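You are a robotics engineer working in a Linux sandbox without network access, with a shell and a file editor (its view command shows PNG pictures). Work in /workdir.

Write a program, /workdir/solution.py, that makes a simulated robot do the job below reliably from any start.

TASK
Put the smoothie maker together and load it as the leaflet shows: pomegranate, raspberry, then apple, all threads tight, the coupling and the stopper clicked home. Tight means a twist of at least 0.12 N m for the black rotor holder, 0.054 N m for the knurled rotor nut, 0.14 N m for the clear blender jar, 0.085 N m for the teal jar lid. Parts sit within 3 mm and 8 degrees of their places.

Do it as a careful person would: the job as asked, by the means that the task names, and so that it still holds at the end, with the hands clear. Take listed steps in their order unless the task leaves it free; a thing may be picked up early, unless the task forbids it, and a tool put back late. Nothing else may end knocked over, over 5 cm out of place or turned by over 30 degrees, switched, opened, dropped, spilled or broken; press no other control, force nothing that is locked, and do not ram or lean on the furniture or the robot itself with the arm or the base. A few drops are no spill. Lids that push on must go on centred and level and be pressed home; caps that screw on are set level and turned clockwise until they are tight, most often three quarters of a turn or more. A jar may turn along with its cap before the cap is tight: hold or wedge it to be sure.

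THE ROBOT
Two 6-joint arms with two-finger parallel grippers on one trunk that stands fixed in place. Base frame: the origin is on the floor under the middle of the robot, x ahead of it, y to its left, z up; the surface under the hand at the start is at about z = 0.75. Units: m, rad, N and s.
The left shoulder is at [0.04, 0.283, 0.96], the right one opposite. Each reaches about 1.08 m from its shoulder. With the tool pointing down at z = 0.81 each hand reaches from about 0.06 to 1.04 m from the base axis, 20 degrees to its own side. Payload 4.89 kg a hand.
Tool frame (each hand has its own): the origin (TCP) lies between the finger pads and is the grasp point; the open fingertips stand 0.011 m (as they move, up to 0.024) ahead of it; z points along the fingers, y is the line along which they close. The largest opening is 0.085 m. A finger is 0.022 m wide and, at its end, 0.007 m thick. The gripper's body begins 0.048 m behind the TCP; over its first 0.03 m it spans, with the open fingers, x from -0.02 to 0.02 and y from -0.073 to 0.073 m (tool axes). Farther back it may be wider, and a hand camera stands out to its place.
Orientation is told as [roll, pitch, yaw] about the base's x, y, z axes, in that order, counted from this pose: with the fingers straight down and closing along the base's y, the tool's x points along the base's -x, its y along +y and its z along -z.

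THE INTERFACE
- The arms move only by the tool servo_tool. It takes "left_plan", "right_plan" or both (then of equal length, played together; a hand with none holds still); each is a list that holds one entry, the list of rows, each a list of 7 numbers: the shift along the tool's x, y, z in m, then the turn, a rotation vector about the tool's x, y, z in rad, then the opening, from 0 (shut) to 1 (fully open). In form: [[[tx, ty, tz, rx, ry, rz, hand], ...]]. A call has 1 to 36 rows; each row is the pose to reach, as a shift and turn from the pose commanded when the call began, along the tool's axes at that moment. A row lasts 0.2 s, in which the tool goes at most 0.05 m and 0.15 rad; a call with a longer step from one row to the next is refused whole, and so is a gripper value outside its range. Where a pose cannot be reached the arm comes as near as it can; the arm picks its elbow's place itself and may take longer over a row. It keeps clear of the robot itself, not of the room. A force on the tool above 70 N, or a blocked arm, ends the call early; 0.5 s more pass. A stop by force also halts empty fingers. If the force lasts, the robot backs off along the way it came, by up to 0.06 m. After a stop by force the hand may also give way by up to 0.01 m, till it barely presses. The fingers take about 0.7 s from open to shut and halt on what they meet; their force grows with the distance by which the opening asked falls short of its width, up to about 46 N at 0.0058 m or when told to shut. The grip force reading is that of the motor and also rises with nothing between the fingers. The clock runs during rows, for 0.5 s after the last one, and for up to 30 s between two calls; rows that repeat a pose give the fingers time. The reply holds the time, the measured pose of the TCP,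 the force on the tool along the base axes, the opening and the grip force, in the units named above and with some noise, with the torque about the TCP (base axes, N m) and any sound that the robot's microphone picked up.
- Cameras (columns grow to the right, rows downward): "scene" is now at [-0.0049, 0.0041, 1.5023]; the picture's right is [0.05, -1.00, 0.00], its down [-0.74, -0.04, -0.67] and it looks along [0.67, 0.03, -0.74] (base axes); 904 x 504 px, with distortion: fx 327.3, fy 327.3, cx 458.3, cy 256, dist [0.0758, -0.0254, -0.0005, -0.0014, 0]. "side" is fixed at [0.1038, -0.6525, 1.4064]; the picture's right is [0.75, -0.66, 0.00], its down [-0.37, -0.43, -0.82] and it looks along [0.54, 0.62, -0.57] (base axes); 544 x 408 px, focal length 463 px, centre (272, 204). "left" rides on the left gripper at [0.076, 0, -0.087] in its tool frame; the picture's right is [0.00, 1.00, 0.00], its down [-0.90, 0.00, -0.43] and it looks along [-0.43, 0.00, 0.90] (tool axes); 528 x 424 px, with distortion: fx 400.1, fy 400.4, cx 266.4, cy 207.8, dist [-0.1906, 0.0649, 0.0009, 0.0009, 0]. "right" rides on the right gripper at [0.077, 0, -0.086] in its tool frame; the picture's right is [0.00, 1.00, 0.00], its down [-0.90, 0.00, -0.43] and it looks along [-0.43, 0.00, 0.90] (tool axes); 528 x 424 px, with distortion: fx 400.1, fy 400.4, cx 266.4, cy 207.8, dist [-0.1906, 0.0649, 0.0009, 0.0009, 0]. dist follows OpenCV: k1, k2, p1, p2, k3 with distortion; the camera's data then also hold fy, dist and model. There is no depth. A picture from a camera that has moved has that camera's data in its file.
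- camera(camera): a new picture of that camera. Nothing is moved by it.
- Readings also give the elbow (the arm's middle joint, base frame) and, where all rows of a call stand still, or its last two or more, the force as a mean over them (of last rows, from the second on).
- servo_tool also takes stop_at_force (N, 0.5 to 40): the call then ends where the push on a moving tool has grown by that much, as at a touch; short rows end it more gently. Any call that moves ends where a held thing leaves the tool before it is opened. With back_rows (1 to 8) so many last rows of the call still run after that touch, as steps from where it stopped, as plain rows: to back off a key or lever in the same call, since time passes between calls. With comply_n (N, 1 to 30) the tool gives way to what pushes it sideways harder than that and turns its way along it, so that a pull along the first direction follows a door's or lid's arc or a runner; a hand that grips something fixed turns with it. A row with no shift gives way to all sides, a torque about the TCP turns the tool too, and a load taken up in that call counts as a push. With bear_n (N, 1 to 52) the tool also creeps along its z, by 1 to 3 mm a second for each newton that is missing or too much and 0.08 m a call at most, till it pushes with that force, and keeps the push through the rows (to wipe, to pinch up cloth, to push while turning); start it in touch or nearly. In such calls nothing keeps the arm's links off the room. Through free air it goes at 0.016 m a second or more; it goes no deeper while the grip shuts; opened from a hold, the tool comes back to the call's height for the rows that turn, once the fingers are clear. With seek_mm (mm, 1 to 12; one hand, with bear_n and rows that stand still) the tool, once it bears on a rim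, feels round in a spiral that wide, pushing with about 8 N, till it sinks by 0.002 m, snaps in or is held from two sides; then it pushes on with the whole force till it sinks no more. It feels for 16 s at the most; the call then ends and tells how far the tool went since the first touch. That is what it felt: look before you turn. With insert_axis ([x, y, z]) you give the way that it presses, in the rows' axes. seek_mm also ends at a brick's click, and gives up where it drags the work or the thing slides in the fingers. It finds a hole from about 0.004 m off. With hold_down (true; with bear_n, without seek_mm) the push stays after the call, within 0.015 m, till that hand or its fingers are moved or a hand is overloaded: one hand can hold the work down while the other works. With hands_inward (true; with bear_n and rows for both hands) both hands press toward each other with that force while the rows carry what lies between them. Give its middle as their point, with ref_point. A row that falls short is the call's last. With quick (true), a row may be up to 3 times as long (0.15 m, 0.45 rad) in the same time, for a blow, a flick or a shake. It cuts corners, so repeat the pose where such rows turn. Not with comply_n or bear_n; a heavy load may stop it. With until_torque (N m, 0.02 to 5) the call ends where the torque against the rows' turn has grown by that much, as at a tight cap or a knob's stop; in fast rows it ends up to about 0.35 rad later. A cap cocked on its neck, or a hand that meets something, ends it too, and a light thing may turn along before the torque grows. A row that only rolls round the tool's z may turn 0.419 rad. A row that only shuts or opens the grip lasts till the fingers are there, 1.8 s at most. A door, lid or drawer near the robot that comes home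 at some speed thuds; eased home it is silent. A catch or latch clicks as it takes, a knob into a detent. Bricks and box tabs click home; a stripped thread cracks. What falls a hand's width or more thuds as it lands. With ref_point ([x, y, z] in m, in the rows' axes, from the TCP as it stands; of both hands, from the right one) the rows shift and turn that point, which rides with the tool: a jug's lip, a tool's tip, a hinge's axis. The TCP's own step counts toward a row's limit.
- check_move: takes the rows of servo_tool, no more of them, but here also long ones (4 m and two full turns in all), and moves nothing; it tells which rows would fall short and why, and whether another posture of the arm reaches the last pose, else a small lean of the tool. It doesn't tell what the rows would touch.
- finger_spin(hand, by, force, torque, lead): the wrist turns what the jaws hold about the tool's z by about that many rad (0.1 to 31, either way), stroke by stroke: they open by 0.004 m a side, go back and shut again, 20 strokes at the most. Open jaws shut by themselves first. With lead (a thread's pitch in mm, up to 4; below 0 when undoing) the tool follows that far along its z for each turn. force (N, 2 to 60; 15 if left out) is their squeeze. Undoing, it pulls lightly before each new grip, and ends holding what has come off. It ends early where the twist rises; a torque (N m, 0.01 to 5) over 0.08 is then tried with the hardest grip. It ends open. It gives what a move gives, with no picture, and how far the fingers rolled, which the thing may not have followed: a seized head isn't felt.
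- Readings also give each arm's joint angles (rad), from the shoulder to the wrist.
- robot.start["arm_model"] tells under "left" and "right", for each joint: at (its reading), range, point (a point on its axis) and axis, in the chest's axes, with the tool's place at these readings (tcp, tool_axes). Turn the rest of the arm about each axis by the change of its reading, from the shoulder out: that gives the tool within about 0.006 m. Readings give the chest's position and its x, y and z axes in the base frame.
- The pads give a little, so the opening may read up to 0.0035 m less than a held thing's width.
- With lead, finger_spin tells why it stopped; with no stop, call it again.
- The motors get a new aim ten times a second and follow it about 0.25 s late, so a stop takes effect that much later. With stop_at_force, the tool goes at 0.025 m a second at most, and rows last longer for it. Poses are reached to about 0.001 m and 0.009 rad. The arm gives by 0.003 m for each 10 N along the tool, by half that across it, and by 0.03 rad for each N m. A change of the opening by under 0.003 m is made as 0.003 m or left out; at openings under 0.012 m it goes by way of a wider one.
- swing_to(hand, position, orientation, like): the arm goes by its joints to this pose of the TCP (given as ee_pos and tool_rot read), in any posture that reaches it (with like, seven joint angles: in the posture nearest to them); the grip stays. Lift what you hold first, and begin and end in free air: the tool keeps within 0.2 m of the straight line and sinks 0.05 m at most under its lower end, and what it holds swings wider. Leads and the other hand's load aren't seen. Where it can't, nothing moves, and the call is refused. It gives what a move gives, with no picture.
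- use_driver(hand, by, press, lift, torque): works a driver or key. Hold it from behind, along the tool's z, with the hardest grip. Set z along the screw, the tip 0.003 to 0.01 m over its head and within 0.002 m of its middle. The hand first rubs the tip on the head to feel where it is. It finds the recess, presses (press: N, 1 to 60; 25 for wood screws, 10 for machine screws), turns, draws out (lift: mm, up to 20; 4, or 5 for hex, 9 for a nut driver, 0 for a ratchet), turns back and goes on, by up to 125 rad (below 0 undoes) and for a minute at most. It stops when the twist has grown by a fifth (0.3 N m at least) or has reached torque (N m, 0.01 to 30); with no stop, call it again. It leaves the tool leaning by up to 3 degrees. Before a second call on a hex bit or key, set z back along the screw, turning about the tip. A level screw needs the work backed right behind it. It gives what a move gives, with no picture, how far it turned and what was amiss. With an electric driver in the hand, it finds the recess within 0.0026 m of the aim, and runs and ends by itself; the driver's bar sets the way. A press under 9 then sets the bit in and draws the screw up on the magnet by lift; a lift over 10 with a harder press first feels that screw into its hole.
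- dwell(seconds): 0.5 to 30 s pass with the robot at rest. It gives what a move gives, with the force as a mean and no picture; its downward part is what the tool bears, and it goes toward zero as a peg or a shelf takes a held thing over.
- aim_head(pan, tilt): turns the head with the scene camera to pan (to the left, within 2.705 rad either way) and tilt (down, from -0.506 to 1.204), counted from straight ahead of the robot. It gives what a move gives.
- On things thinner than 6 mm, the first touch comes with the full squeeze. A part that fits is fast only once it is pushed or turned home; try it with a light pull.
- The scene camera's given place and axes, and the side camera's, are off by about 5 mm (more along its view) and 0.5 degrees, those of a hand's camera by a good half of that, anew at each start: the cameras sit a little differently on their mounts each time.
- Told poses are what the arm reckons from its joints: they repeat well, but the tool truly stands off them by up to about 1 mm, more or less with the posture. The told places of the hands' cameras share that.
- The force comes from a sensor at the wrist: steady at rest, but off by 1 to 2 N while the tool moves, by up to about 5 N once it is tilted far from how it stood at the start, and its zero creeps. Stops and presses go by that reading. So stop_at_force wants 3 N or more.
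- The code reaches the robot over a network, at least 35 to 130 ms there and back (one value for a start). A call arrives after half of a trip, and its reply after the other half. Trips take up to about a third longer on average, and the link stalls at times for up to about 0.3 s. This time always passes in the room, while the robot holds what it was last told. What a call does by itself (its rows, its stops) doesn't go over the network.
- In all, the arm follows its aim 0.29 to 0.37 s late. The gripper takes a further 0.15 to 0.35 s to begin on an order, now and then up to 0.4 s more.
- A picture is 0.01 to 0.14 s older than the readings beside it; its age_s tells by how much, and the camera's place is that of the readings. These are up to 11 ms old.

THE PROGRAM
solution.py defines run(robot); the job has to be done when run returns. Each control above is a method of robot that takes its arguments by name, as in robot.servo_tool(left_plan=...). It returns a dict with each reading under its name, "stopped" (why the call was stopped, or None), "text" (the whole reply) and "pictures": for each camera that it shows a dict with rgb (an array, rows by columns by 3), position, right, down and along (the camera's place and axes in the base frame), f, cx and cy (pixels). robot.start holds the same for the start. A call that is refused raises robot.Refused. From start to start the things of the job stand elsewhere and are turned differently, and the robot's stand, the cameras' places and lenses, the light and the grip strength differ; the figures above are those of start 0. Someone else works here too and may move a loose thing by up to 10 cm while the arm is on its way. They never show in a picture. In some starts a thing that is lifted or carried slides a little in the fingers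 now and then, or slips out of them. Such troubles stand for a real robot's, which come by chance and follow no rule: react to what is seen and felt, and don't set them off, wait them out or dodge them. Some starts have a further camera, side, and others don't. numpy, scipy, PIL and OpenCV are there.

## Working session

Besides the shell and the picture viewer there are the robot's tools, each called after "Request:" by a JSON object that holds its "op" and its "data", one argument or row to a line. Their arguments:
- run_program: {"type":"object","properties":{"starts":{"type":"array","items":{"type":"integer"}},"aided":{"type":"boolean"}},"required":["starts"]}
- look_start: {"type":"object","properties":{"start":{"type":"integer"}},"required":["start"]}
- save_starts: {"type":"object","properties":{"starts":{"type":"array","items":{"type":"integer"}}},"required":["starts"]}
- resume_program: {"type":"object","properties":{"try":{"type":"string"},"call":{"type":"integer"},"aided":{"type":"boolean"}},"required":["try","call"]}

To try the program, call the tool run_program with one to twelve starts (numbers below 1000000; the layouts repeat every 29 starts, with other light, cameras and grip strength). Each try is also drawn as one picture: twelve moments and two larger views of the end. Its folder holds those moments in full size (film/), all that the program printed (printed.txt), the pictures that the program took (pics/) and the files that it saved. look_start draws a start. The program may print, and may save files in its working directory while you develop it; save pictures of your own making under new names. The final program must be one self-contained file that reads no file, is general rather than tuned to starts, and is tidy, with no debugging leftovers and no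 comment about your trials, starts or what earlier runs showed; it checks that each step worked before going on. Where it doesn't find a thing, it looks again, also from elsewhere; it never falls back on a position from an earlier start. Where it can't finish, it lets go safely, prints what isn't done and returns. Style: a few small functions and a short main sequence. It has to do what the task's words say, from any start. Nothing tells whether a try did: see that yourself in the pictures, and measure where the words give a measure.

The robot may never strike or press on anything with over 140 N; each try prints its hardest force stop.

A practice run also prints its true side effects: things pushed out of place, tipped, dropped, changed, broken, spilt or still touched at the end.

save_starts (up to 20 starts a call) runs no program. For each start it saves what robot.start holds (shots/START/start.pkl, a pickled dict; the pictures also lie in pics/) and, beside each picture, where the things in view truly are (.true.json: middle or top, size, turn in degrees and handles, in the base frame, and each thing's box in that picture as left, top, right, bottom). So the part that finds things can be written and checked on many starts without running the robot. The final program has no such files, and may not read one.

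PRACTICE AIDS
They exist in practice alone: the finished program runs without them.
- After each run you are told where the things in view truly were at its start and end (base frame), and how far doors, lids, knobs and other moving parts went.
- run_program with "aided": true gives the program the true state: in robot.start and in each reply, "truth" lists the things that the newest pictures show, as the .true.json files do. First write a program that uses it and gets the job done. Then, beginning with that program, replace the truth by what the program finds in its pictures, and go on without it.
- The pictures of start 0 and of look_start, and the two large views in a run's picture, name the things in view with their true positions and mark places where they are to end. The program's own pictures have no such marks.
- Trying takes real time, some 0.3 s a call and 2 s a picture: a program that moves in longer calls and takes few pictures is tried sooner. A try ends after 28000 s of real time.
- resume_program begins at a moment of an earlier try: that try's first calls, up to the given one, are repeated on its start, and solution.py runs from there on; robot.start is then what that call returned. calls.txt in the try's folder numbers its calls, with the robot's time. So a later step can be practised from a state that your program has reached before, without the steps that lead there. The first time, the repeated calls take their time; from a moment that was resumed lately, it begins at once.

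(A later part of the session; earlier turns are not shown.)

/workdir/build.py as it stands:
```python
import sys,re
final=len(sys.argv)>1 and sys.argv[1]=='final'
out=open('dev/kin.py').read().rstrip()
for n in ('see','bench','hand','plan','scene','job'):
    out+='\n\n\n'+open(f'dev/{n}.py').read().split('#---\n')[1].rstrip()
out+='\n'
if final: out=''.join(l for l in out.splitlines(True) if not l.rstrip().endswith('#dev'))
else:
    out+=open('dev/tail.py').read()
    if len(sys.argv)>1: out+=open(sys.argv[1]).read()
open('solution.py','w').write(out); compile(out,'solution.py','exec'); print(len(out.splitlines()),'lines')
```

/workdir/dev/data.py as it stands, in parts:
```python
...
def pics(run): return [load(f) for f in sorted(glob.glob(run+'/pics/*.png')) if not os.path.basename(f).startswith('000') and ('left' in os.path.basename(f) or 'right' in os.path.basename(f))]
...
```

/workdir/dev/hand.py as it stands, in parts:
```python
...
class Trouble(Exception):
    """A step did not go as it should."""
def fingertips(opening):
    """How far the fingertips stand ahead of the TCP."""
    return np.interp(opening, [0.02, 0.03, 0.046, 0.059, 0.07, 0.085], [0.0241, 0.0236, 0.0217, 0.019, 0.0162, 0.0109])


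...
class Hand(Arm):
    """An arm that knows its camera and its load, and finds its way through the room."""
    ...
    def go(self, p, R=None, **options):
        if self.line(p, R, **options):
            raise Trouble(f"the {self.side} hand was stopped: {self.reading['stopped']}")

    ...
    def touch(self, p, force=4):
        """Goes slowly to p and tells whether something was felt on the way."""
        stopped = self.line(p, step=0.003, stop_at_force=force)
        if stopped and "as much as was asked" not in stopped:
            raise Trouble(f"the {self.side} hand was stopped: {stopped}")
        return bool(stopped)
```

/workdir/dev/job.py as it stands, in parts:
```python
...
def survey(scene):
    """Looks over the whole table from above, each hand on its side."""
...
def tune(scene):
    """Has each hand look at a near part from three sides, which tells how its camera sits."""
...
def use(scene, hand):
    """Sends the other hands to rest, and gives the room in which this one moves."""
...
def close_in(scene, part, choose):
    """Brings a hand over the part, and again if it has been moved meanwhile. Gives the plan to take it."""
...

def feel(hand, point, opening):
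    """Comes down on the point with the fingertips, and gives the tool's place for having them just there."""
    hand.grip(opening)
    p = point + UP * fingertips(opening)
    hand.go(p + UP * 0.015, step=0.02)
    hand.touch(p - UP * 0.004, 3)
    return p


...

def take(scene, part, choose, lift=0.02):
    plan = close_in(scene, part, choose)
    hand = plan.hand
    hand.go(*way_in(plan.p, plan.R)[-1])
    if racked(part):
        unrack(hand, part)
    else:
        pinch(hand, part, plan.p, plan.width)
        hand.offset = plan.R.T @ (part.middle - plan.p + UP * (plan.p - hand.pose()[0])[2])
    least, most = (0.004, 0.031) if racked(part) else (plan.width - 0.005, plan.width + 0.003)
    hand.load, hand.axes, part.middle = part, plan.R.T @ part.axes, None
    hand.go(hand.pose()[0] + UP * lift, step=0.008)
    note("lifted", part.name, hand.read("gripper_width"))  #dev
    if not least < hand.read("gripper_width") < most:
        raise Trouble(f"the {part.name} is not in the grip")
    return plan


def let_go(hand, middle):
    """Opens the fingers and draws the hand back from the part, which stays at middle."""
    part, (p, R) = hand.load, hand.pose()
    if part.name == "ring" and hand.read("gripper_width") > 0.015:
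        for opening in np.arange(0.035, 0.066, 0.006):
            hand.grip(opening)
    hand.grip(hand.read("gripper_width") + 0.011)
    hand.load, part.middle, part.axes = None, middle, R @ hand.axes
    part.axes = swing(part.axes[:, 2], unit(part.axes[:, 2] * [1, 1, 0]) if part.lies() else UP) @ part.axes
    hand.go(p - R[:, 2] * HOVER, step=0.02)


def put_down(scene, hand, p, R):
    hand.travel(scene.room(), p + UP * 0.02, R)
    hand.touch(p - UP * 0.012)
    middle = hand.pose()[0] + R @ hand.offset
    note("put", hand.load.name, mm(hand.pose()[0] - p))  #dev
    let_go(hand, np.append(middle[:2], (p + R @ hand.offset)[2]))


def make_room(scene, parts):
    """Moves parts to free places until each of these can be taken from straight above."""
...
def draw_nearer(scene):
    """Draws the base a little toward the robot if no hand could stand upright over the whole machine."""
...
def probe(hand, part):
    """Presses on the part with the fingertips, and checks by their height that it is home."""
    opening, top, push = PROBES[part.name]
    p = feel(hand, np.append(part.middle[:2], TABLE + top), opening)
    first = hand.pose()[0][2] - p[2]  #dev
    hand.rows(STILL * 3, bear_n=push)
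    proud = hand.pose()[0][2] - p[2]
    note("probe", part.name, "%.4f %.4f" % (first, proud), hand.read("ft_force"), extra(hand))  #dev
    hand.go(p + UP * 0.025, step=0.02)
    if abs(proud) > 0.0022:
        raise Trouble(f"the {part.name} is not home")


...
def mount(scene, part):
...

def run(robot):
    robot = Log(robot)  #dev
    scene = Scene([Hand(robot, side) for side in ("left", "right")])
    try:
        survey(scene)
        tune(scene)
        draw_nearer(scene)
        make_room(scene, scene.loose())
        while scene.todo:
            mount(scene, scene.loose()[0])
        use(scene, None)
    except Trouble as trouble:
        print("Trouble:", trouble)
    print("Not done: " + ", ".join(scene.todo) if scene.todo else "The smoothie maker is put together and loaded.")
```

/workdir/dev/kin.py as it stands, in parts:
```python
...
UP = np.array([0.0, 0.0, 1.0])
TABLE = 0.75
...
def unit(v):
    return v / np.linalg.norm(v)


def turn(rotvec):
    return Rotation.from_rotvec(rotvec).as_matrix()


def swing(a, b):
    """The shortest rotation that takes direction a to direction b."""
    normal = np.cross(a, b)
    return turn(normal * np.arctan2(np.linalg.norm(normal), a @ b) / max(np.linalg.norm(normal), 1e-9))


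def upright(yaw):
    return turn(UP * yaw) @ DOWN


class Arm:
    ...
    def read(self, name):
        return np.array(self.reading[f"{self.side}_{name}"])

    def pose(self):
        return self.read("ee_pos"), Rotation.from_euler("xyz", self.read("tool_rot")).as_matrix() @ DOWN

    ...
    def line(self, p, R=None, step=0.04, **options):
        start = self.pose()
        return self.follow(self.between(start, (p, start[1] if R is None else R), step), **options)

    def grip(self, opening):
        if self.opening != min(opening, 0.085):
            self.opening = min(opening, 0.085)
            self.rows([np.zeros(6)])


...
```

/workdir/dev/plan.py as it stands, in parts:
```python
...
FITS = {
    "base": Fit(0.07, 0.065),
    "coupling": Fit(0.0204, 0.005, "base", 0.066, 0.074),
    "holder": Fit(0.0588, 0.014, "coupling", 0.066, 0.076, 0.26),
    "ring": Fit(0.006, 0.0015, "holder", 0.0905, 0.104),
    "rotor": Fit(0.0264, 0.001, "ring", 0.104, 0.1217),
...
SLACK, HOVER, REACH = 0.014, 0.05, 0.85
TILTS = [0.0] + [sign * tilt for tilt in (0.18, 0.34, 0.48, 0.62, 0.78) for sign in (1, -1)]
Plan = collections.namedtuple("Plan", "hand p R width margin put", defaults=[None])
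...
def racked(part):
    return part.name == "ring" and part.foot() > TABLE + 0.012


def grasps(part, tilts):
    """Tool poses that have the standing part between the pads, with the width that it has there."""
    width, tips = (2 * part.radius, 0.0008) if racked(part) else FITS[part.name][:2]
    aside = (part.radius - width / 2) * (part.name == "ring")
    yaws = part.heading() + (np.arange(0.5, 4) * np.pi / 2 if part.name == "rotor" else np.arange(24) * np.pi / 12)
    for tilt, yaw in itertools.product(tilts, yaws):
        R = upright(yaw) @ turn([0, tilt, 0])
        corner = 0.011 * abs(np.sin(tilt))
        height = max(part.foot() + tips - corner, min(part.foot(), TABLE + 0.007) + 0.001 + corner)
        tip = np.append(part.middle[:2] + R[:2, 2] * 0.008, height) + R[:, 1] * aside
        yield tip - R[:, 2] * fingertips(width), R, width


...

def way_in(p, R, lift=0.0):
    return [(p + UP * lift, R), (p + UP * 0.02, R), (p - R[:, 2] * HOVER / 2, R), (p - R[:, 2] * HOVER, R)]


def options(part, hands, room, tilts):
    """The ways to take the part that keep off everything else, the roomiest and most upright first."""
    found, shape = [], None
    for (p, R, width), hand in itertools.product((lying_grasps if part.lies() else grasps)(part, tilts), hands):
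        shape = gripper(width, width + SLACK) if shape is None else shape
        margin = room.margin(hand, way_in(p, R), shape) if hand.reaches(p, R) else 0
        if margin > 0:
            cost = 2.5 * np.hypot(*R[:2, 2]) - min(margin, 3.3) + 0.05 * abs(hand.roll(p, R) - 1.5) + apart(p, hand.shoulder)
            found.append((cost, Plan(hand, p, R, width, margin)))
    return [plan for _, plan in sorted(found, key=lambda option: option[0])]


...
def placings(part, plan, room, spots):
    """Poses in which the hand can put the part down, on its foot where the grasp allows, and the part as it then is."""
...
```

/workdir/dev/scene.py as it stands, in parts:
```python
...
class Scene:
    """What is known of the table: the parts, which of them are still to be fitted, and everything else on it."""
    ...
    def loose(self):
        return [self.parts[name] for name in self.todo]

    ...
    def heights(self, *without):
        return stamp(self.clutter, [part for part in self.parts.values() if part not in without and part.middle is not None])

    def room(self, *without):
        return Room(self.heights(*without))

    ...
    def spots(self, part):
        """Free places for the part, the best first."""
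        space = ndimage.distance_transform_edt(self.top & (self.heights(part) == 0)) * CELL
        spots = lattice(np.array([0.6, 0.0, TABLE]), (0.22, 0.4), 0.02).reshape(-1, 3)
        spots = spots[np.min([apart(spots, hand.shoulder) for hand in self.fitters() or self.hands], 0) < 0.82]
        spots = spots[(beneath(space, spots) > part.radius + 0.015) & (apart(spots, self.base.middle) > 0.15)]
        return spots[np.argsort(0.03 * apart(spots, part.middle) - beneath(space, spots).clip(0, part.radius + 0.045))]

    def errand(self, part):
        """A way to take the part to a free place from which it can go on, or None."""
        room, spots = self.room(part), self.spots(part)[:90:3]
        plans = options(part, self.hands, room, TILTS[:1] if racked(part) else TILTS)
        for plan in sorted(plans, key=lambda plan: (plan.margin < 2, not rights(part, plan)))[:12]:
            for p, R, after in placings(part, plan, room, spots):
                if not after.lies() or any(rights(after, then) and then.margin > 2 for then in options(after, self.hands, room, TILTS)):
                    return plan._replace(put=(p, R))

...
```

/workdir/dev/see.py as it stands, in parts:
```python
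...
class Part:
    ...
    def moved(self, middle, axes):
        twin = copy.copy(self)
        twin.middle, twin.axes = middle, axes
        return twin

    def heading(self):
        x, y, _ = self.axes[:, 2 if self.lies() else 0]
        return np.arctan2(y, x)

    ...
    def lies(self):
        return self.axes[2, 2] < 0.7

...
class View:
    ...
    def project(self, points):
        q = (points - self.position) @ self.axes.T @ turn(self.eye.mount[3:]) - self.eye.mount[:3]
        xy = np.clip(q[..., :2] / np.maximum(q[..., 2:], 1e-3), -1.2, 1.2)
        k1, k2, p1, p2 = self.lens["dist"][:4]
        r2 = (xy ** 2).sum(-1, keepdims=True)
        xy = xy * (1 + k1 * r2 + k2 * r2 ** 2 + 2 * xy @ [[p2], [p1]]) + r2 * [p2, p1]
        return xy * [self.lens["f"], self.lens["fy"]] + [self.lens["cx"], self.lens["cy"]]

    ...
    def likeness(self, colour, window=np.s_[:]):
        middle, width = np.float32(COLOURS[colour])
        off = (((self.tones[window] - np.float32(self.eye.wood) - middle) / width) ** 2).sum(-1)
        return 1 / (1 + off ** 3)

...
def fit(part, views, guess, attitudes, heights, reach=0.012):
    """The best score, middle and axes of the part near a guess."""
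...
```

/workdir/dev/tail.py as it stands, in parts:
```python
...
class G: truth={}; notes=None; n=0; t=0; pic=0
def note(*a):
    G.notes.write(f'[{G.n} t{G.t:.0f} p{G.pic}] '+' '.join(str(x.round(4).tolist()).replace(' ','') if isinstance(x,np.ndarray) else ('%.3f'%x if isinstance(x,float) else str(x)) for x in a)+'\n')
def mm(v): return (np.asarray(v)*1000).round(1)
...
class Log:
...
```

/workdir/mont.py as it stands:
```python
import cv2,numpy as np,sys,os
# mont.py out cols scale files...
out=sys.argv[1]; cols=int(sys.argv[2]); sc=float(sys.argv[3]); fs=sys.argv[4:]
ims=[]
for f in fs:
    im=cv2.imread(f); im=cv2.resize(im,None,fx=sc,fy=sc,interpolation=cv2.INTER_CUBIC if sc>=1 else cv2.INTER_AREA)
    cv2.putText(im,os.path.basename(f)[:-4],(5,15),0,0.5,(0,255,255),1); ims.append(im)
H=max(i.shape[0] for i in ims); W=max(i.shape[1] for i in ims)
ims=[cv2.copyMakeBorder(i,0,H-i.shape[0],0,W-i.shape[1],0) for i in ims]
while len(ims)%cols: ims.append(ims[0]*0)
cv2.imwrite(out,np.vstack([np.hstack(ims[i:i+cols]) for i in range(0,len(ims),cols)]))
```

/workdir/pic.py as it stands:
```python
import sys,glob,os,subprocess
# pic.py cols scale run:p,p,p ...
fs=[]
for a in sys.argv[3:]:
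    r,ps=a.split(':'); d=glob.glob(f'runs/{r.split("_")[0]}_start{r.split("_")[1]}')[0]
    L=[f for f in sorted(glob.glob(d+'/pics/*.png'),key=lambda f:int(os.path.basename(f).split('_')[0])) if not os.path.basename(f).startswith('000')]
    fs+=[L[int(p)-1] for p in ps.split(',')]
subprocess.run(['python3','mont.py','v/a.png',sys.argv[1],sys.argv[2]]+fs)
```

```bash
cd /workdir && python3 - <<'EOF'
def sub(f,a,b):
    s=open(f).read(); assert s.count(a)==1,(f,a,s.count(a)); open(f,'w').write(s.replace(a,b))
sub('dev/plan.py','''    width, tips = (2 * part.radius, 0.0008) if racked(part) else FITS[part.name][:2]
''','''    width, tips = FITS[part.name][:2]
''')
sub('dev/plan.py','''def way_in(''','''def rack_grasps(ring, _):
    """The same for the ring on its stand, whose boss leaves room inside the ring only for a corner of a fingertip."""
    for k, side, pitch in itertools.product(range(24), (1, -1), (0.4, -0.4)):
        out = side * upright(k * np.pi / 12)[:, 1]
        R = turn(np.cross(UP, out) * 0.35) @ turn(out * pitch) @ upright(k * np.pi / 12)
        corner = ring.middle + out * (ring.radius - 0.0033) - UP * 0.0015
        yield corner - R[:, 2] * fingertips(0) + R[:, 0] * np.copysign(0.01, R[2, 0]), R, 0.004


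def way_in(''')
sub('dev/plan.py','''    for (p, R, width), hand in itertools.product((lying_grasps if part.lies() else grasps)(part, tilts), hands):
''','''    kind = rack_grasps if racked(part) else lying_grasps if part.lies() else grasps
    for (p, R, width), hand in itertools.product(kind(part, tilts), hands):
''')
sub('dev/scene.py','''TILTS[:1] if racked(part) else TILTS)''','''TILTS)''')
s=open('dev/job.py').read()
a=s.index('def feel'); b=s.index('def put_down')
s=s[:a]+'''def take(scene, part, choose, lift=0.02):
    plan = close_in(scene, part, choose)
    hand = plan.hand
    hand.go(*way_in(plan.p, plan.R)[-1])
    hand.touch(plan.p + plan.R[:, 2] * 0.003 * racked(part), 4 if racked(part) else 6)
    if np.linalg.norm(hand.pose()[0] - plan.p) > 0.0045:
        raise Trouble(f"the fingers met something beside the {part.name}")
    hand.grip(0)
    note("gripped", part.name, hand.read("gripper_width"), mm(hand.pose()[0] - plan.p))  #dev
    hand.offset, hand.axes = plan.R.T @ (part.middle - plan.p + UP * (plan.p - hand.pose()[0])[2]), plan.R.T @ part.axes
    if hand.has(part):
        hand.load, part.middle = part, None
        hand.go(hand.pose()[0] + UP * lift, step=0.008)
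    if not hand.has(part):
        raise Trouble(f"the {part.name} is not in the grip")
    return plan


def let_go(hand, middle):
    """Opens the fingers and draws the hand back from the part, which stays at middle."""
    part, (p, R) = hand.load, hand.pose()
    hand.grip(hand.read("gripper_width") + 0.011)
    hand.load, part.middle, part.axes = None, middle, R @ hand.axes
    part.axes = swing(part.axes[:, 2], unit(part.axes[:, 2] * [1, 1, 0]) if part.lies() else UP) @ part.axes
    hand.go(p - R[:, 2] * HOVER, step=0.02)


'''+s[b:]
s=s.replace("hand.has(part)","grips(hand, part)")
s=s.replace('''def take(scene''','''def grips(hand, part):
    return max(FITS[part.name].width - 0.005, 0.002) < hand.read("gripper_width") < FITS[part.name].width + 0.003


def take(scene''')
s=s.replace('''    p = feel(hand, np.append(part.middle[:2], TABLE + top), opening)
''','''    hand.grip(opening)
    p = np.append(part.middle[:2], TABLE + top + fingertips(opening))
    hand.go(p + UP * 0.022)
    hand.touch(p - UP * 0.004)
''')
a=s.index('def run(')
s=s[:a]+'''def withdraw(scene, hand):
    """After a trouble: puts down what the hand still holds, and takes the hand up and out of the way."""
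    part, (p, R) = hand.load, hand.pose()
    if part and grips(hand, part):
        hand.line(p + UP * 0.03, step=0.008, stop_at_force=8)
        p, R = hand.pose()
        held = part.moved(p + R @ hand.offset, R @ hand.axes)
        plan = Plan(hand, p, R, FITS[part.name].width, 0)
        for p, R, _ in placings(held, plan, scene.room(), scene.spots(held)):
            return put_down(scene, hand, p, R)
        raise Trouble(f"no place to put the {part.name} down")
    hand.load = None
    if not hand.opening:
        hand.grip(hand.read("gripper_width") + 0.011)
    hand.line(p - R[:, 2] * HOVER * (p[2] < 1.05), step=0.02)


def run(robot):
    robot = Log(robot)  #dev
    scene = Scene([Hand(robot, side) for side in ("left", "right")])
    for attempt in range(3):
        try:
            for hand in scene.hands:
                withdraw(scene, hand) if attempt else None
            survey(scene)
            if not attempt:
                tune(scene)
            draw_nearer(scene)
            make_room(scene, scene.loose())
            while scene.todo:
                mount(scene, scene.loose()[0])
            use(scene, None)
            break
        except (Trouble, robot.Refused) as trouble:
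            print("Trouble:", trouble)
            dump(scene, trouble)  #dev
    print("Not done: " + ", ".join(scene.todo) if scene.todo else "The smoothie maker is put together and loaded.")
'''
open('dev/job.py','w').write(s)
open('dev/tail.py','a').write('''def dump(scene,trouble):
    import pickle,traceback
    note('TROUBLE',trouble,[f.name for f in traceback.extract_tb(trouble.__traceback__)][1:])
    pickle.dump(dict(parts={n:(p.score,p.middle,p.axes) for n,p in scene.parts.items()},top=scene.top,clutter=scene.clutter,todo=scene.todo,shifted=scene.shifted,truth=G.truth,eyes=[(h.eye.mount,h.eye.wood) for h in scene.hands],readings=[{k:v for k,v in h.reading.items() if k!='pictures'} for h in scene.hands]),open(f'scene{G.n}.pkl','wb'))
''')
EOF
python3 build.py; cat dev/t5.py dev/data.py
```

```text
1042 lines
from t4 import *
def show(pl): 
    return f"{pl.hand.side[0]} t{np.degrees(np.arcsin(np.hypot(*pl.R[:2,2]))):.0f} m{pl.margin}"
for run in sys.argv[1:]:
    st=int(run.split('start')[1]); sc=build(run); sc.shifted=set(); t0=time.time(); o=f'{st%29}: '
    h=min(sc.hands,key=lambda h:apart(h.shoulder,sc.base.middle)); r=apart(h.shoulder,sc.base.middle)
    if r>REACH:
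        pl=options(sc.base,[h],sc.room(sc.base),[0.0]); o+=f"[base {r:.3f} {show(pl[0]) if pl else None}] "
        sc.base.middle=sc.base.middle+unit((h.shoulder-sc.base.middle)*[1,1,0])*min(r-0.84,0.035)
    for it in range(14):
        try: p=sc.next_errand(sc.loose())
        except Trouble as e: o+=f'STUCK {e}'; break
        if not p: break
        pl=sc.errand(p); sc.shifted.add(p.name)
        Q=pl.put[1]@pl.R.T; p.middle=pl.put[0]+Q@(p.middle-pl.p); p.axes=Q@p.axes
        o+=f"{p.name[:4]} {show(pl)}{' relay' if p.lies() else ''}{'>(%.2f,%.2f)'%tuple(p.middle[:2]) if p.name=='jar' else ''}, "
    print(o,f'{time.time()-t0:.0f}s',flush=True)
import json,glob,cv2,numpy as np,pickle,os,re
KEY={'base':'motor base','ring':'sealing ring','rotor':'steel rotor','pomegranate':'pomegranate puck','raspberry':'raspberry puck','apple':'apple puck','coupling':'coupling','holder':'holder','nut':'rotor nut','jar':'blender jar','lid':'jar lid','stopper':'stopper','plate':'white plate','board':'drying board'}
def load(f):
    d=json.load(open(f[:-4]+'.json')); d['rgb']=cv2.imread(f)[:,:,::-1].copy(); d['side']='left' if 'left' in os.path.basename(f) else 'right'; d['file']=f; return d
def pics(run): return [load(f) for f in sorted(glob.glob(run+'/pics/*.png')) if not os.path.basename(f).startswith('000') and ('left' in os.path.basename(f) or 'right' in os.path.basename(f))]
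def things(start):
    T={}
    for f in glob.glob(f'/workdir/shots/{start%29}/pics/*.true.json'):
        d=json.load(open(f)); d=d if isinstance(d,list) else d['things']
        for t in d: T[(t['name'],tuple(t['centre']))]=t
    return list(T.values())
def truth(start):
    return {k:t for t in things(start) for k,n in KEY.items() if n in t['name']}
def proj(d,P):
    q=(P-np.array(d['position']))@np.array([d['right'],d['down'],d['along']]).T
    x,y=q[:,0]/q[:,2],q[:,1]/q[:,2]; r=x*x+y*y; k=d['dist']; s=1+k[0]*r+k[1]*r*r
    return np.c_[d['cx']+d['f']*(x*s+2*k[2]*x*y+k[3]*(r+2*x*x)), d['cy']+d['fy']*(y*s+k[2]*(r+2*y*y)+2*k[3]*x*y)]
```

Request:
{"op": "run_program", "data": {
  "starts": [0,3,7],
  "aided": true
}}

```text
start 0: the program ran to its end; ended at 672 s after 323 calls; force stops 0; side effects: none; picture: runs/043_start0/film.png
truly, at the start (base frame, m): white motor base middle [0.796, -0.031, 0.788], turned -14.0 degrees; pink sealing ring middle [0.774, 0.115, 0.768], turned -65.0 degrees; steel rotor middle [0.856, 0.154, 0.771], turned -65.0 degrees; frozen pomegranate puck middle [0.573, -0.286, 0.763], turned -83.0 degrees; frozen raspberry puck middle [0.577, -0.194, 0.763], turned 115.0 degrees; frozen apple puck middle [0.758, -0.325, 0.763], turned -37.0 degrees; orange drive coupling middle [0.603, 0.046, 0.757], turned 169.0 degrees; black rotor holder middle [0.567, -0.056, 0.777], turned -66.0 degrees; knurled rotor nut middle [0.7, -0.033, 0.756], turned 110.0 degrees; clear blender jar middle [0.545, 0.149, 0.779], turned -173.0 degrees; teal jar lid middle [0.661, 0.112, 0.76], turned 171.0 degrees; white stopper middle [0.65, 0.036, 0.759], turned -17.0 degrees; long white plate middle [0.75, -0.23, 0.753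], turned -90.0 degrees; red bottle cap middle [0.63, -0.395, 0.758], turned -90.0 degrees; pink bottle cap middle [0.695, -0.395, 0.758], turned -90.0 degrees; pomegranate shot bottle middle [0.77, -0.395, 0.79], turned -90.0 degrees
truly, at the end (base frame, m): white motor base middle [0.796, -0.031, 0.788], turned -15.0 degrees; pink sealing ring middle [0.783, -0.035, 0.848], turned 50.0 degrees; steel rotor middle [0.66, -0.1, 0.755], turned -80.0 degrees; frozen pomegranate puck middle [0.573, -0.286, 0.763], turned -83.0 degrees; frozen raspberry puck middle [0.577, -0.194, 0.763], turned 115.0 degrees; frozen apple puck middle [0.758, -0.325, 0.763], turned -37.0 degrees; orange drive coupling middle [0.796, -0.031, 0.823], turned -161.0 degrees; black rotor holder middle [0.796, -0.031, 0.844], turned 87.0 degrees; knurled rotor nut middle [0.678, -0.041, 0.756], turned 110.0 degrees; clear blender jar middle [0.54, 0.14, 0.811], turned -8.0 degrees; teal jar lid middle [0.661, 0.112, 0.76], turned 171.0 degrees; white stopper middle [0.65, 0.036, 0.759], turned -17.0 degrees
Trouble: the ring is not home
Trouble: no way to take the ring
Trouble: no way to take the rotor
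Not done: ring, rotor, nut, jar, pomegranate, raspberry, apple, lid, stopper

start 3: the program ran to its end; ended at 661 s after 313 calls; force stops 0; side effects: none; picture: runs/043_start3/film.png
truly, at the start (base frame, m): white motor base middle [0.767, -0.001, 0.788], turned -91.0 degrees; pink sealing ring middle [0.815, 0.223, 0.768], turned -99.0 degrees; steel rotor middle [0.905, 0.21, 0.771], turned -99.0 degrees; frozen pomegranate puck middle [0.903, -0.233, 0.763], turned 11.0 degrees; frozen raspberry puck middle [0.599, -0.038, 0.763], turned -103.0 degrees; frozen apple puck middle [0.754, -0.153, 0.77], turned -109.0 degrees; orange drive coupling middle [0.735, 0.198, 0.757], turned -37.0 degrees; black rotor holder middle [0.527, 0.159, 0.777], turned -57.0 degrees; knurled rotor nut middle [0.857, 0.135, 0.756], turned 39.0 degrees; clear blender jar middle [0.907, 0.035, 0.779], turned -94.0 degrees; teal jar lid middle [0.643, 0.104, 0.76], turned -128.0 degrees; white stopper middle [0.767, 0.12, 0.759], turned 159.0 degrees; red bottle cap middle [0.68, -0.295, 0.758], turned -90.0 degrees; pink bottle cap middle [0.68, -0.365, 0.758], turned -90.0 degrees; pink bottle cap middle [0.745, -0.295, 0.758], turned -90.0 degrees; small drying board middle [0.857, 0.217, 0.76], turned -99.0 degrees
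truly, at the end (base frame, m): white motor base middle [0.767, -0.001, 0.788], turned -91.0 degrees; pink sealing ring middle [0.546, 0.055, 0.752], turned 2.0 degrees; steel rotor middle [0.905, 0.21, 0.771], turned -98.0 degrees; frozen pomegranate puck middle [0.903, -0.233, 0.763], turned 11.0 degrees; frozen raspberry puck middle [0.599, -0.038, 0.763], turned -103.0 degrees; frozen apple puck middle [0.62, -0.221, 0.763], turned -109.0 degrees; orange drive coupling middle [0.767, -0.001, 0.823], turned 73.0 degrees; black rotor holder middle [0.767, -0.001, 0.844], turned 176.0 degrees; knurled rotor nut middle [0.857, 0.135, 0.756], turned 39.0 degrees; clear blender jar middle [0.6, 0.239, 0.811], turned 146.0 degrees; teal jar lid middle [0.643, 0.104, 0.76], turned -128.0 degrees; white stopper middle [0.767, 0.12, 0.759], turned 159.0 degrees
Trouble: the ring doesn't go in
Trouble: no way to take the ring
Trouble: no way to take the ring
Not done: ring, rotor, nut, jar, pomegranate, raspberry, apple, lid, stopper

start 7: the program ran to its end; ended at 508 s after 229 calls; force stops 0; side effects: none; picture: runs/043_start7/film.png
truly, at the start (base frame, m): white motor base middle [0.706, 0.107, 0.788], turned 164.0 degrees; pink sealing ring middle [0.93, 0.229, 0.768], turned -100.0 degrees; steel rotor middle [1.02, 0.214, 0.771], turned -100.0 degrees; frozen pomegranate puck middle [0.934, -0.265, 0.763], turned -99.0 degrees; frozen raspberry puck middle [0.962, -0.051, 0.763], turned -126.0 degrees; frozen apple puck middle [0.777, -0.053, 0.763], turned 75.0 degrees; orange drive coupling middle [0.742, 0.013, 0.757], turned -179.0 degrees; black rotor holder middle [0.927, 0.08, 0.777], turned -103.0 degrees; knurled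 rotor nut middle [0.677, -0.134, 0.756], turned -158.0 degrees; clear blender jar middle [0.817, 0.279, 0.779], turned 156.0 degrees; teal jar lid middle [0.673, -0.039, 0.76], turned -14.0 degrees; white stopper middle [0.863, -0.103, 0.759], turned 69.0 degrees; red bottle cap middle [0.78, -0.345, 0.758], turned -90.0 degrees; pink bottle cap middle [0.78, -0.415, 0.758], turned -90.0 degrees; pink bottle cap middle [0.845, -0.345, 0.758], turned -90.0 degrees; yellow bottle cap middle [0.845, -0.415, 0.758], turned -90.0 degrees
truly, at the end (base frame, m): white motor base middle [0.706, 0.107, 0.788], turned 164.0 degrees; pink sealing ring middle [0.601, 0.221, 0.752], turned -109.0 degrees; steel rotor middle [1.019, 0.213, 0.771], turned -100.0 degrees; frozen pomegranate puck middle [0.934, -0.265, 0.763], turned -99.0 degrees; frozen raspberry puck middle [0.701, -0.22, 0.763], turned -172.0 degrees; frozen apple puck middle [0.777, -0.053, 0.763], turned 75.0 degrees; orange drive coupling middle [0.742, 0.013, 0.757], turned -179.0 degrees; black rotor holder middle [0.579, 0.019, 0.777], turned -116.0 degrees; knurled rotor nut middle [0.677, -0.134, 0.756], turned -158.0 degrees; clear blender jar middle [0.82, 0.239, 0.811], turned 170.0 degrees; teal jar lid middle [0.673, -0.039, 0.76], turned -14.0 degrees; white stopper middle [0.863, -0.103, 0.759], turned 69.0 degrees
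Trouble: no way to take the rotor
Trouble: no way to take the rotor
Trouble: no way to take the rotor
Not done: coupling, holder, ring, rotor, nut, jar, pomegranate, raspberry, apple, lid, stopper
```

```bash
cd /workdir; cat > nn.sh <<'EOF'
#!/bin/bash
# nn.sh run start pattern
grep -E "${3:-.}" runs/$1_start$2/notes.txt | grep -v -E "${4:-tighten}" | cut -c1-${5:-175}
EOF
chmod +x nn.sh; for s in 0 3 7; do echo == $s; ./nn.sh 043 $s "ring|TROUBLE|holder" "tighten|survey"; done; grep tighten runs/043_start0/notes.txt | cut -c1-80
```

```text
== 0
[69 t180 p23] locate ring was 0.46 near 0.61 far 0.61 e[1.1,0.2,0.5] moved [0.6,0.6,0.0] [0.6,0.6,0.0]
[73 t186 p24] hover ring left m 4 tilt 0.500 score 0.56 [-0.3,-0.3,0.0] e[0.8,-0.1,0.5]
[76 t193 p24] gripped ring 0.0036 [0.0,-0.3,1.7]
[81 t203 p24] put ring [-0.5,-0.5,2.5]
[156 t353 p32] locate holder was 0.48 near 0.76 far 0.76 e[-1.2,-0.1,0.5] moved [-1.5,-0.3,0.0] [-1.5,-0.3,0.0]
[160 t358 p33] hover holder right m 4 tilt 0.000 score 0.53 [1.2,-0.9,0.0] e[0.0,-1.0,0.5]
[163 t366 p33] gripped holder 0.0583 [-0.1,0.3,-0.0]
[168 t372 p34] held holder score 0.31 [1.9,1.4,0.0] true [-0.2,0.4,0.2] tilt 1 w 0.0583
[172 t379 p34] set holder True foot 0.0734 [0.4,-0.0] [1.1,0.6,1.2]
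[192 t418 p34] probe holder 0.0006 0.0006 [0.2,0.2,4.4] 
[193 t419 p34] DONE holder
[198 t430 p35] locate ring was 0.46 near 0.51 far 0.51 e[-1.6,-0.0,0.5] moved [0.9,-1.5,0.0] [0.9,-1.5,0.0]
[202 t436 p36] hover ring right m 4 tilt 0.000 score 0.47 [0.0,-0.6,0.0] e[-1.6,-0.6,0.5]
[205 t442 p36] gripped ring 0.006 [-0.3,0.3,0.0]
[210 t450 p37] locate holder was 0.48 near 0.56 far 0.57 e[-7.2,2.7,-0.5] moved [-7.2,0.6,0.0] [-6.6,0.6,0.0]
[210 t450 p37] held ring score 0.30 [0.3,1.2,-0.0] true [-0.2,0.8,-0.5] tilt 0 w 0.006
[214 t456 p37] set ring True foot 0.1039 [-0.1,0.3] [0.2,0.0,1.4]
[220 t467 p37] probe ring 0.0092 0.0076 [-1.9,-0.3,8.7] 
[221 t468 p37] TROUBLE the ring is not home ['mount', 'probe']
[281 t599 p55] TROUBLE no way to take the ring ['make_room', 'next_errand']
[323 t672 p71] TROUBLE no way to take the rotor ['make_room', 'next_errand']
== 3
[68 t181 p23] locate ring was 0.46 near 0.60 far 0.60 e[-1.2,0.3,0.5] moved [0.6,-0.6,0.0] [0.6,-0.6,0.0]
[72 t188 p24] hover ring left m 4 tilt 0.500 score 0.65 [-0.9,-1.2,0.0] e[-2.1,-0.9,0.5]
[75 t196 p24] gripped ring 0.0036 [1.3,0.2,-0.0]
[80 t205 p24] put ring [0.2,-0.1,0.5]
[166 t386 p34] locate holder was 0.52 near 0.68 far 0.68 e[-1.2,-0.3,0.5] moved [0.3,-0.3,0.0] [0.3,-0.3,0.0]
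[170 t391 p35] hover holder left m 4 tilt 0.000 score 0.74 [-0.3,-0.3,0.0] e[-1.5,-0.6,0.5]
[173 t398 p35] gripped holder 0.0587 [0.2,-0.4,-0.4]
[178 t405 p36] held holder score 0.45 [0.2,-3.7,0.0] true [-0.2,-0.5,-0.5] tilt 0 w 0.0587
[182 t412 p36] set holder True foot 0.0684 [0.3,-0.7] [1.7,-3.4,-1.6]
[202 t445 p36] probe holder -0.0008 -0.0008 [-0.5,-0.5,5.4] 
[203 t446 p36] DONE holder
[207 t452 p37] locate ring was 0.46 near 0.55 far 0.55 e[-1.3,0.2,0.5] moved [1.5,0.3,0.0] [1.5,0.3,0.0]
[211 t457 p38] hover ring left m 4 tilt 0.000 score 0.56 [-0.9,-0.6,0.0] e[-2.2,-0.4,0.5]
[214 t464 p38] gripped ring 0.0061 [0.1,-0.1,-0.3]
[219 t473 p39] locate holder was 0.52 near 0.49 far 0.49 e[0.7,-1.0,-0.5] moved [1.5,-1.8,0.0] [1.5,-1.8,0.0]
[219 t473 p39] held ring score 0.40 [8.1,1.3,-0.0] true [6.1,-0.7,2.5] tilt 11 w 0.0043
[223 t479 p39] set ring True foot 0.1103 [0.3,0.4] [0.3,-0.8,-0.3]
[223 t479 p39] TROUBLE the ring doesn't go in ['mount', 'set_on']
[227 t488 p39] put ring [0.3,-0.6,5.9]
[272 t567 p55] TROUBLE no way to take the ring ['make_room', 'next_errand']
[313 t661 p71] TROUBLE no way to take the ring ['make_room', 'next_errand']
== 7
[69 t177 p23] locate holder was 0.59 near 0.79 far 0.79 e[0.4,1.4,0.5] moved [-0.6,0.9,0.0] [-0.6,0.9,0.0]
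[73 t183 p24] hover holder left m 4 tilt 0.180 score 0.71 [0.9,0.6,0.0] e[1.3,2.0,0.5]
[76 t190 p24] gripped holder 0.0587 [-0.5,-0.0,0.5]
[81 t199 p24] put holder [0.2,-0.5,0.5]
[88 t210 p25] locate ring was 0.43 near 0.55 far 0.55 e[0.5,0.7,0.5] moved [-1.5,0.0,0.0] [-1.5,0.0,0.0]
[92 t216 p26] hover ring left m 4 tilt 0.500 score 0.53 [0.0,0.6,0.0] e[0.5,1.3,0.5]
[95 t223 p26] gripped ring 0.0035 [0.8,0.3,1.7]
[100 t232 p26] put ring [0.0,0.0,1.9]
[145 t342 p30] TROUBLE no way to take the rotor ['make_room', 'next_errand']
[188 t417 p46] TROUBLE no way to take the rotor ['make_room', 'next_errand']
[229 t508 p62] TROUBLE no way to take the rotor ['make_room', 'next_errand']
[174 t394 p34]   tighten -0.140 -1.852 0.850 [1.5,0.6,1.2]
[175 t395 p34]   tighten 0.130 -1.862 0.850 [0.3,0.0,4.4]
[176 t396 p34]   tighten 0.140 -1.891 0.850 [0.5,-0.1,4.4]
[177 t397 p34]   tighten 0.140 -1.912 0.850 [-0.4,0.3,5.5]
[178 t398 p34]   tighten 0.170 -1.938 0.849 [0.1,0.1,4.1]
[179 t399 p34]   tighten 0.170 -1.959 0.849 [-0.1,-0.4,5.9]
[180 t400 p34]   tighten 0.180 -1.990 0.849 [-0.1,0.1,4.3]
[181 t401 p34]   tighten 0.190 -2.009 0.849 [-0.1,-0.3,5.5]
[182 t402 p34]   tighten 0.190 -2.037 0.849 [0.4,-0.8,4.3]
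[183 t403 p34]   tighten 0.190 -2.058 0.849 [-0.1,-0.5,6.1]
[184 t404 p34]   tighten 0.190 -2.088 0.849 [-0.2,0.1,6.1]
[185 t405 p34]   tighten 0.200 -2.109 0.849 [0.0,0.4,3.9]
[186 t406 p34]   tighten 0.460 -2.128 0.849 [-0.5,-0.7,6.1]
```

```bash
cd /workdir && python3 pic.py 3 0.9 043_0:31,34,37 043_3:33,36,39; cat dev/t4.py; cat > dev/ld.py <<'EOF'
import sys,pickle,types,importlib.util
sys.path.insert(0,'/workdir/dev')
from job import *
import builtins,scene as _s,job as _j
class Fake:
    start={}
def load(f):
    d=pickle.load(open(f,'rb')); hs=[Hand(Fake,s) for s in ('left','right')]; sc=Scene(hs)
    for h,e,r in zip(hs,d['eyes'],d['readings']): h.eye.mount,h.eye.wood=e; h.reading=r
    for n,(s,m,a) in d['parts'].items(): sc.parts[n].score,sc.parts[n].middle,sc.parts[n].axes=s,m,a
    sc.top,sc.clutter,sc.todo,sc.shifted=d['top'],d['clutter'],d['todo'],d['shifted']; return sc,d['truth']
def draw(sc,f='/workdir/v/b.png'):
    H=sc.heights(); im=cv2.applyColorMap(np.uint8(np.clip(H/0.12,0,1)**0.5*255),cv2.COLORMAP_JET); im[~sc.top]//=2
    cv2.imwrite(f,cv2.resize(im[130:520,130:670][::-1,::-1],None,fx=1.6,fy=1.6,interpolation=0))
EOF
cd dev; python3 - <<'EOF'
from ld import *
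for f,name in (('043_start3/scene272','ring'),('043_start7/scene145','rotor')):
    sc,T=load(f'/workdir/runs/{f}.pkl'); p=sc.parts[name]; print(p.middle,p.score,T[name]['centre'],racked(p),p.heading(),T[name]['yaw'])
    O=options(p,sc.hands,sc.room(p),TILTS); print(len(O),[(o.hand.side,o.margin,round(np.hypot(*o.R[:2,2]),2)) for o in O[:6]], len(sc.spots(p)))
    draw(sc,f'/workdir/v/{name}.png')
EOF
cd ..; python3 mont.py v/b.png 2 0.8 v/ring.png v/rotor.png
```

```text
import sys,time,glob; sys.path.insert(0,'/workdir/dev')
from data import *
import scene as S
from scene import *
import pickle
S.note=lambda *a:None
class Rb: start={}
def build(run,fresh=False):
    f='/tmp/sc_'+run.split('/')[-1]+'.pkl'
    if os.path.exists(f) and not fresh: return pickle.load(open(f,'rb'))
    H={s:Hand(Rb,s) for s in('left','right')}; sc=Scene(list(H.values()))
    V=[View(d,H[d['side']].eye) for d in pics(run)[:16]]; sc.learn(V); sc.sightings=None
    pickle.dump(sc,open(f,'wb')); return sc
def draw(sc,label):
    H=sc.heights(); im=cv2.applyColorMap(np.uint8(np.sqrt(H/0.28).clip(0,1)*255),cv2.COLORMAP_JET); im[~sc.top&(H==0)]=60
    im=im[::-1,::-1][30:520,150:700].copy(); cv2.putText(im,label,(5,25),0,1,(255,255,255),2); return cv2.resize(im,None,fx=0.7,fy=0.7)
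if __name__=='__main__':
    tiles=[]
    for run in sys.argv[1:]:
        st=int(run.split('start')[1]); T=truth(st); t0=time.time(); sc=build(run,True); o=f'{st%29}: '
        for n,part in sc.parts.items():
            if n in T and n!='board':
                d=(part.middle-np.array(T[n]['centre']))*1000; e=np.hypot(*d[:2])
                o+=f"{n[:4]} {'!!' if e>6 else ''}{e:.0f}{'z%.0f'%d[2] if abs(d[2])>1.5 else ''}|{part.score*100:.0f} "
        print(o,f'{time.time()-t0:.0f}s',flush=True); tiles.append(draw(sc,str(st%29)))
    while len(tiles)%4: tiles.append(tiles[0]*0)
    cv2.imwrite('v/a.png',np.vstack([np.hstack(tiles[i:i+4]) for i in range(0,len(tiles),4)]))
[ 0.8283 -0.4553  0.7685] 0.09036865617547717 [0.546, 0.055, 0.752] True 0.0 2.0
0 [] 329
[1.0218 0.2149 0.771 ] 0.37715778996547067 [1.019, 0.213, 0.771] False 1.3989969389957473 -100.0
8 [('left', 4, np.float64(0.46)), ('left', 4, np.float64(0.46)), ('left', 4, np.float64(0.46)), ('left', 4, np.float64(0.46)), ('left', 4, np.float64(0.58)), ('left', 4, np.float64(0.58))] 229
```

View /workdir/v/a.png

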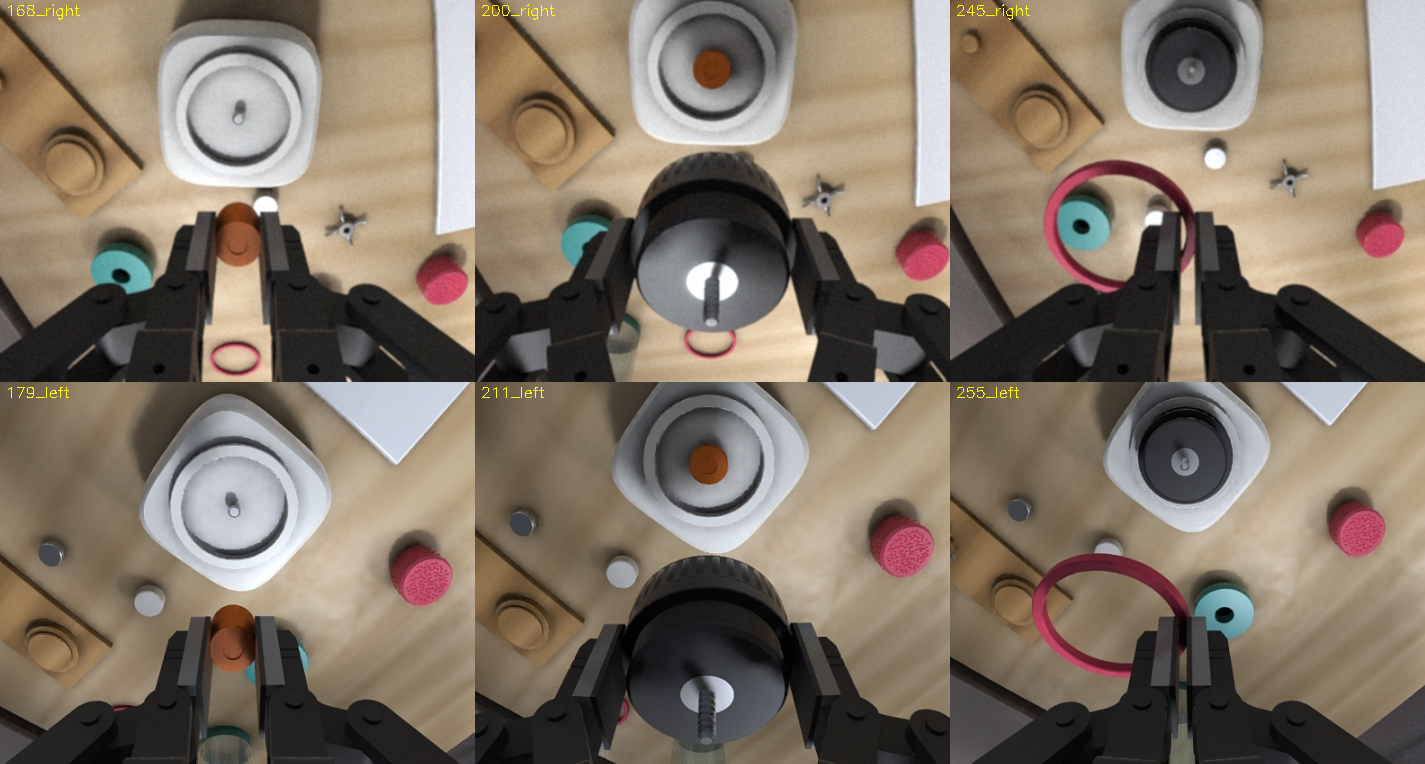

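```bash
cd /workdir/dev; python3 - <<'EOF'
from ld import *
import data
sc,T=load('/workdir/runs/043_start0/scene221.pkl'); P=data.pics('/workdir/runs/043_start0'); d=P[36]; v=View(d,sc.hands[1].eye); h=sc.parts['holder']
c=np.array([0.7948,-0.031,0.8435]); print(fit(h,[v],c,[np.eye(3)],[c[2]])[:2], v.position)
im=d['rgb'][:,:,::-1].copy(); im=cv2.resize(im,None,fx=3,fy=3)
for col,pts in h.pieces:
    for q in v.project(pts+c): cv2.circle(im,tuple(int(x) for x in (q+0.5)*3),1,(0,255,0),-1)
L=cv2.resize(np.uint8(v.likeness('black')*255),None,fx=3,fy=3)
cv2.imwrite('/workdir/v/b.png',np.hstack([im[:480,520:1080],cv2.cvtColor(L,8)[:480,520:1080]]))
print(v.tones[100,250]-v.eye.wood, v.tones[50,280]-v.eye.wood)
EOF
```

```text
(np.float64(0.5626830196228886), array([ 0.7888, -0.0283,  0.8435])) [ 0.825  -0.0356  1.0676]
[-0.8893533   0.02606736 -0.27864647] [-1.2732332  -0.00713224 -0.23446822]
```

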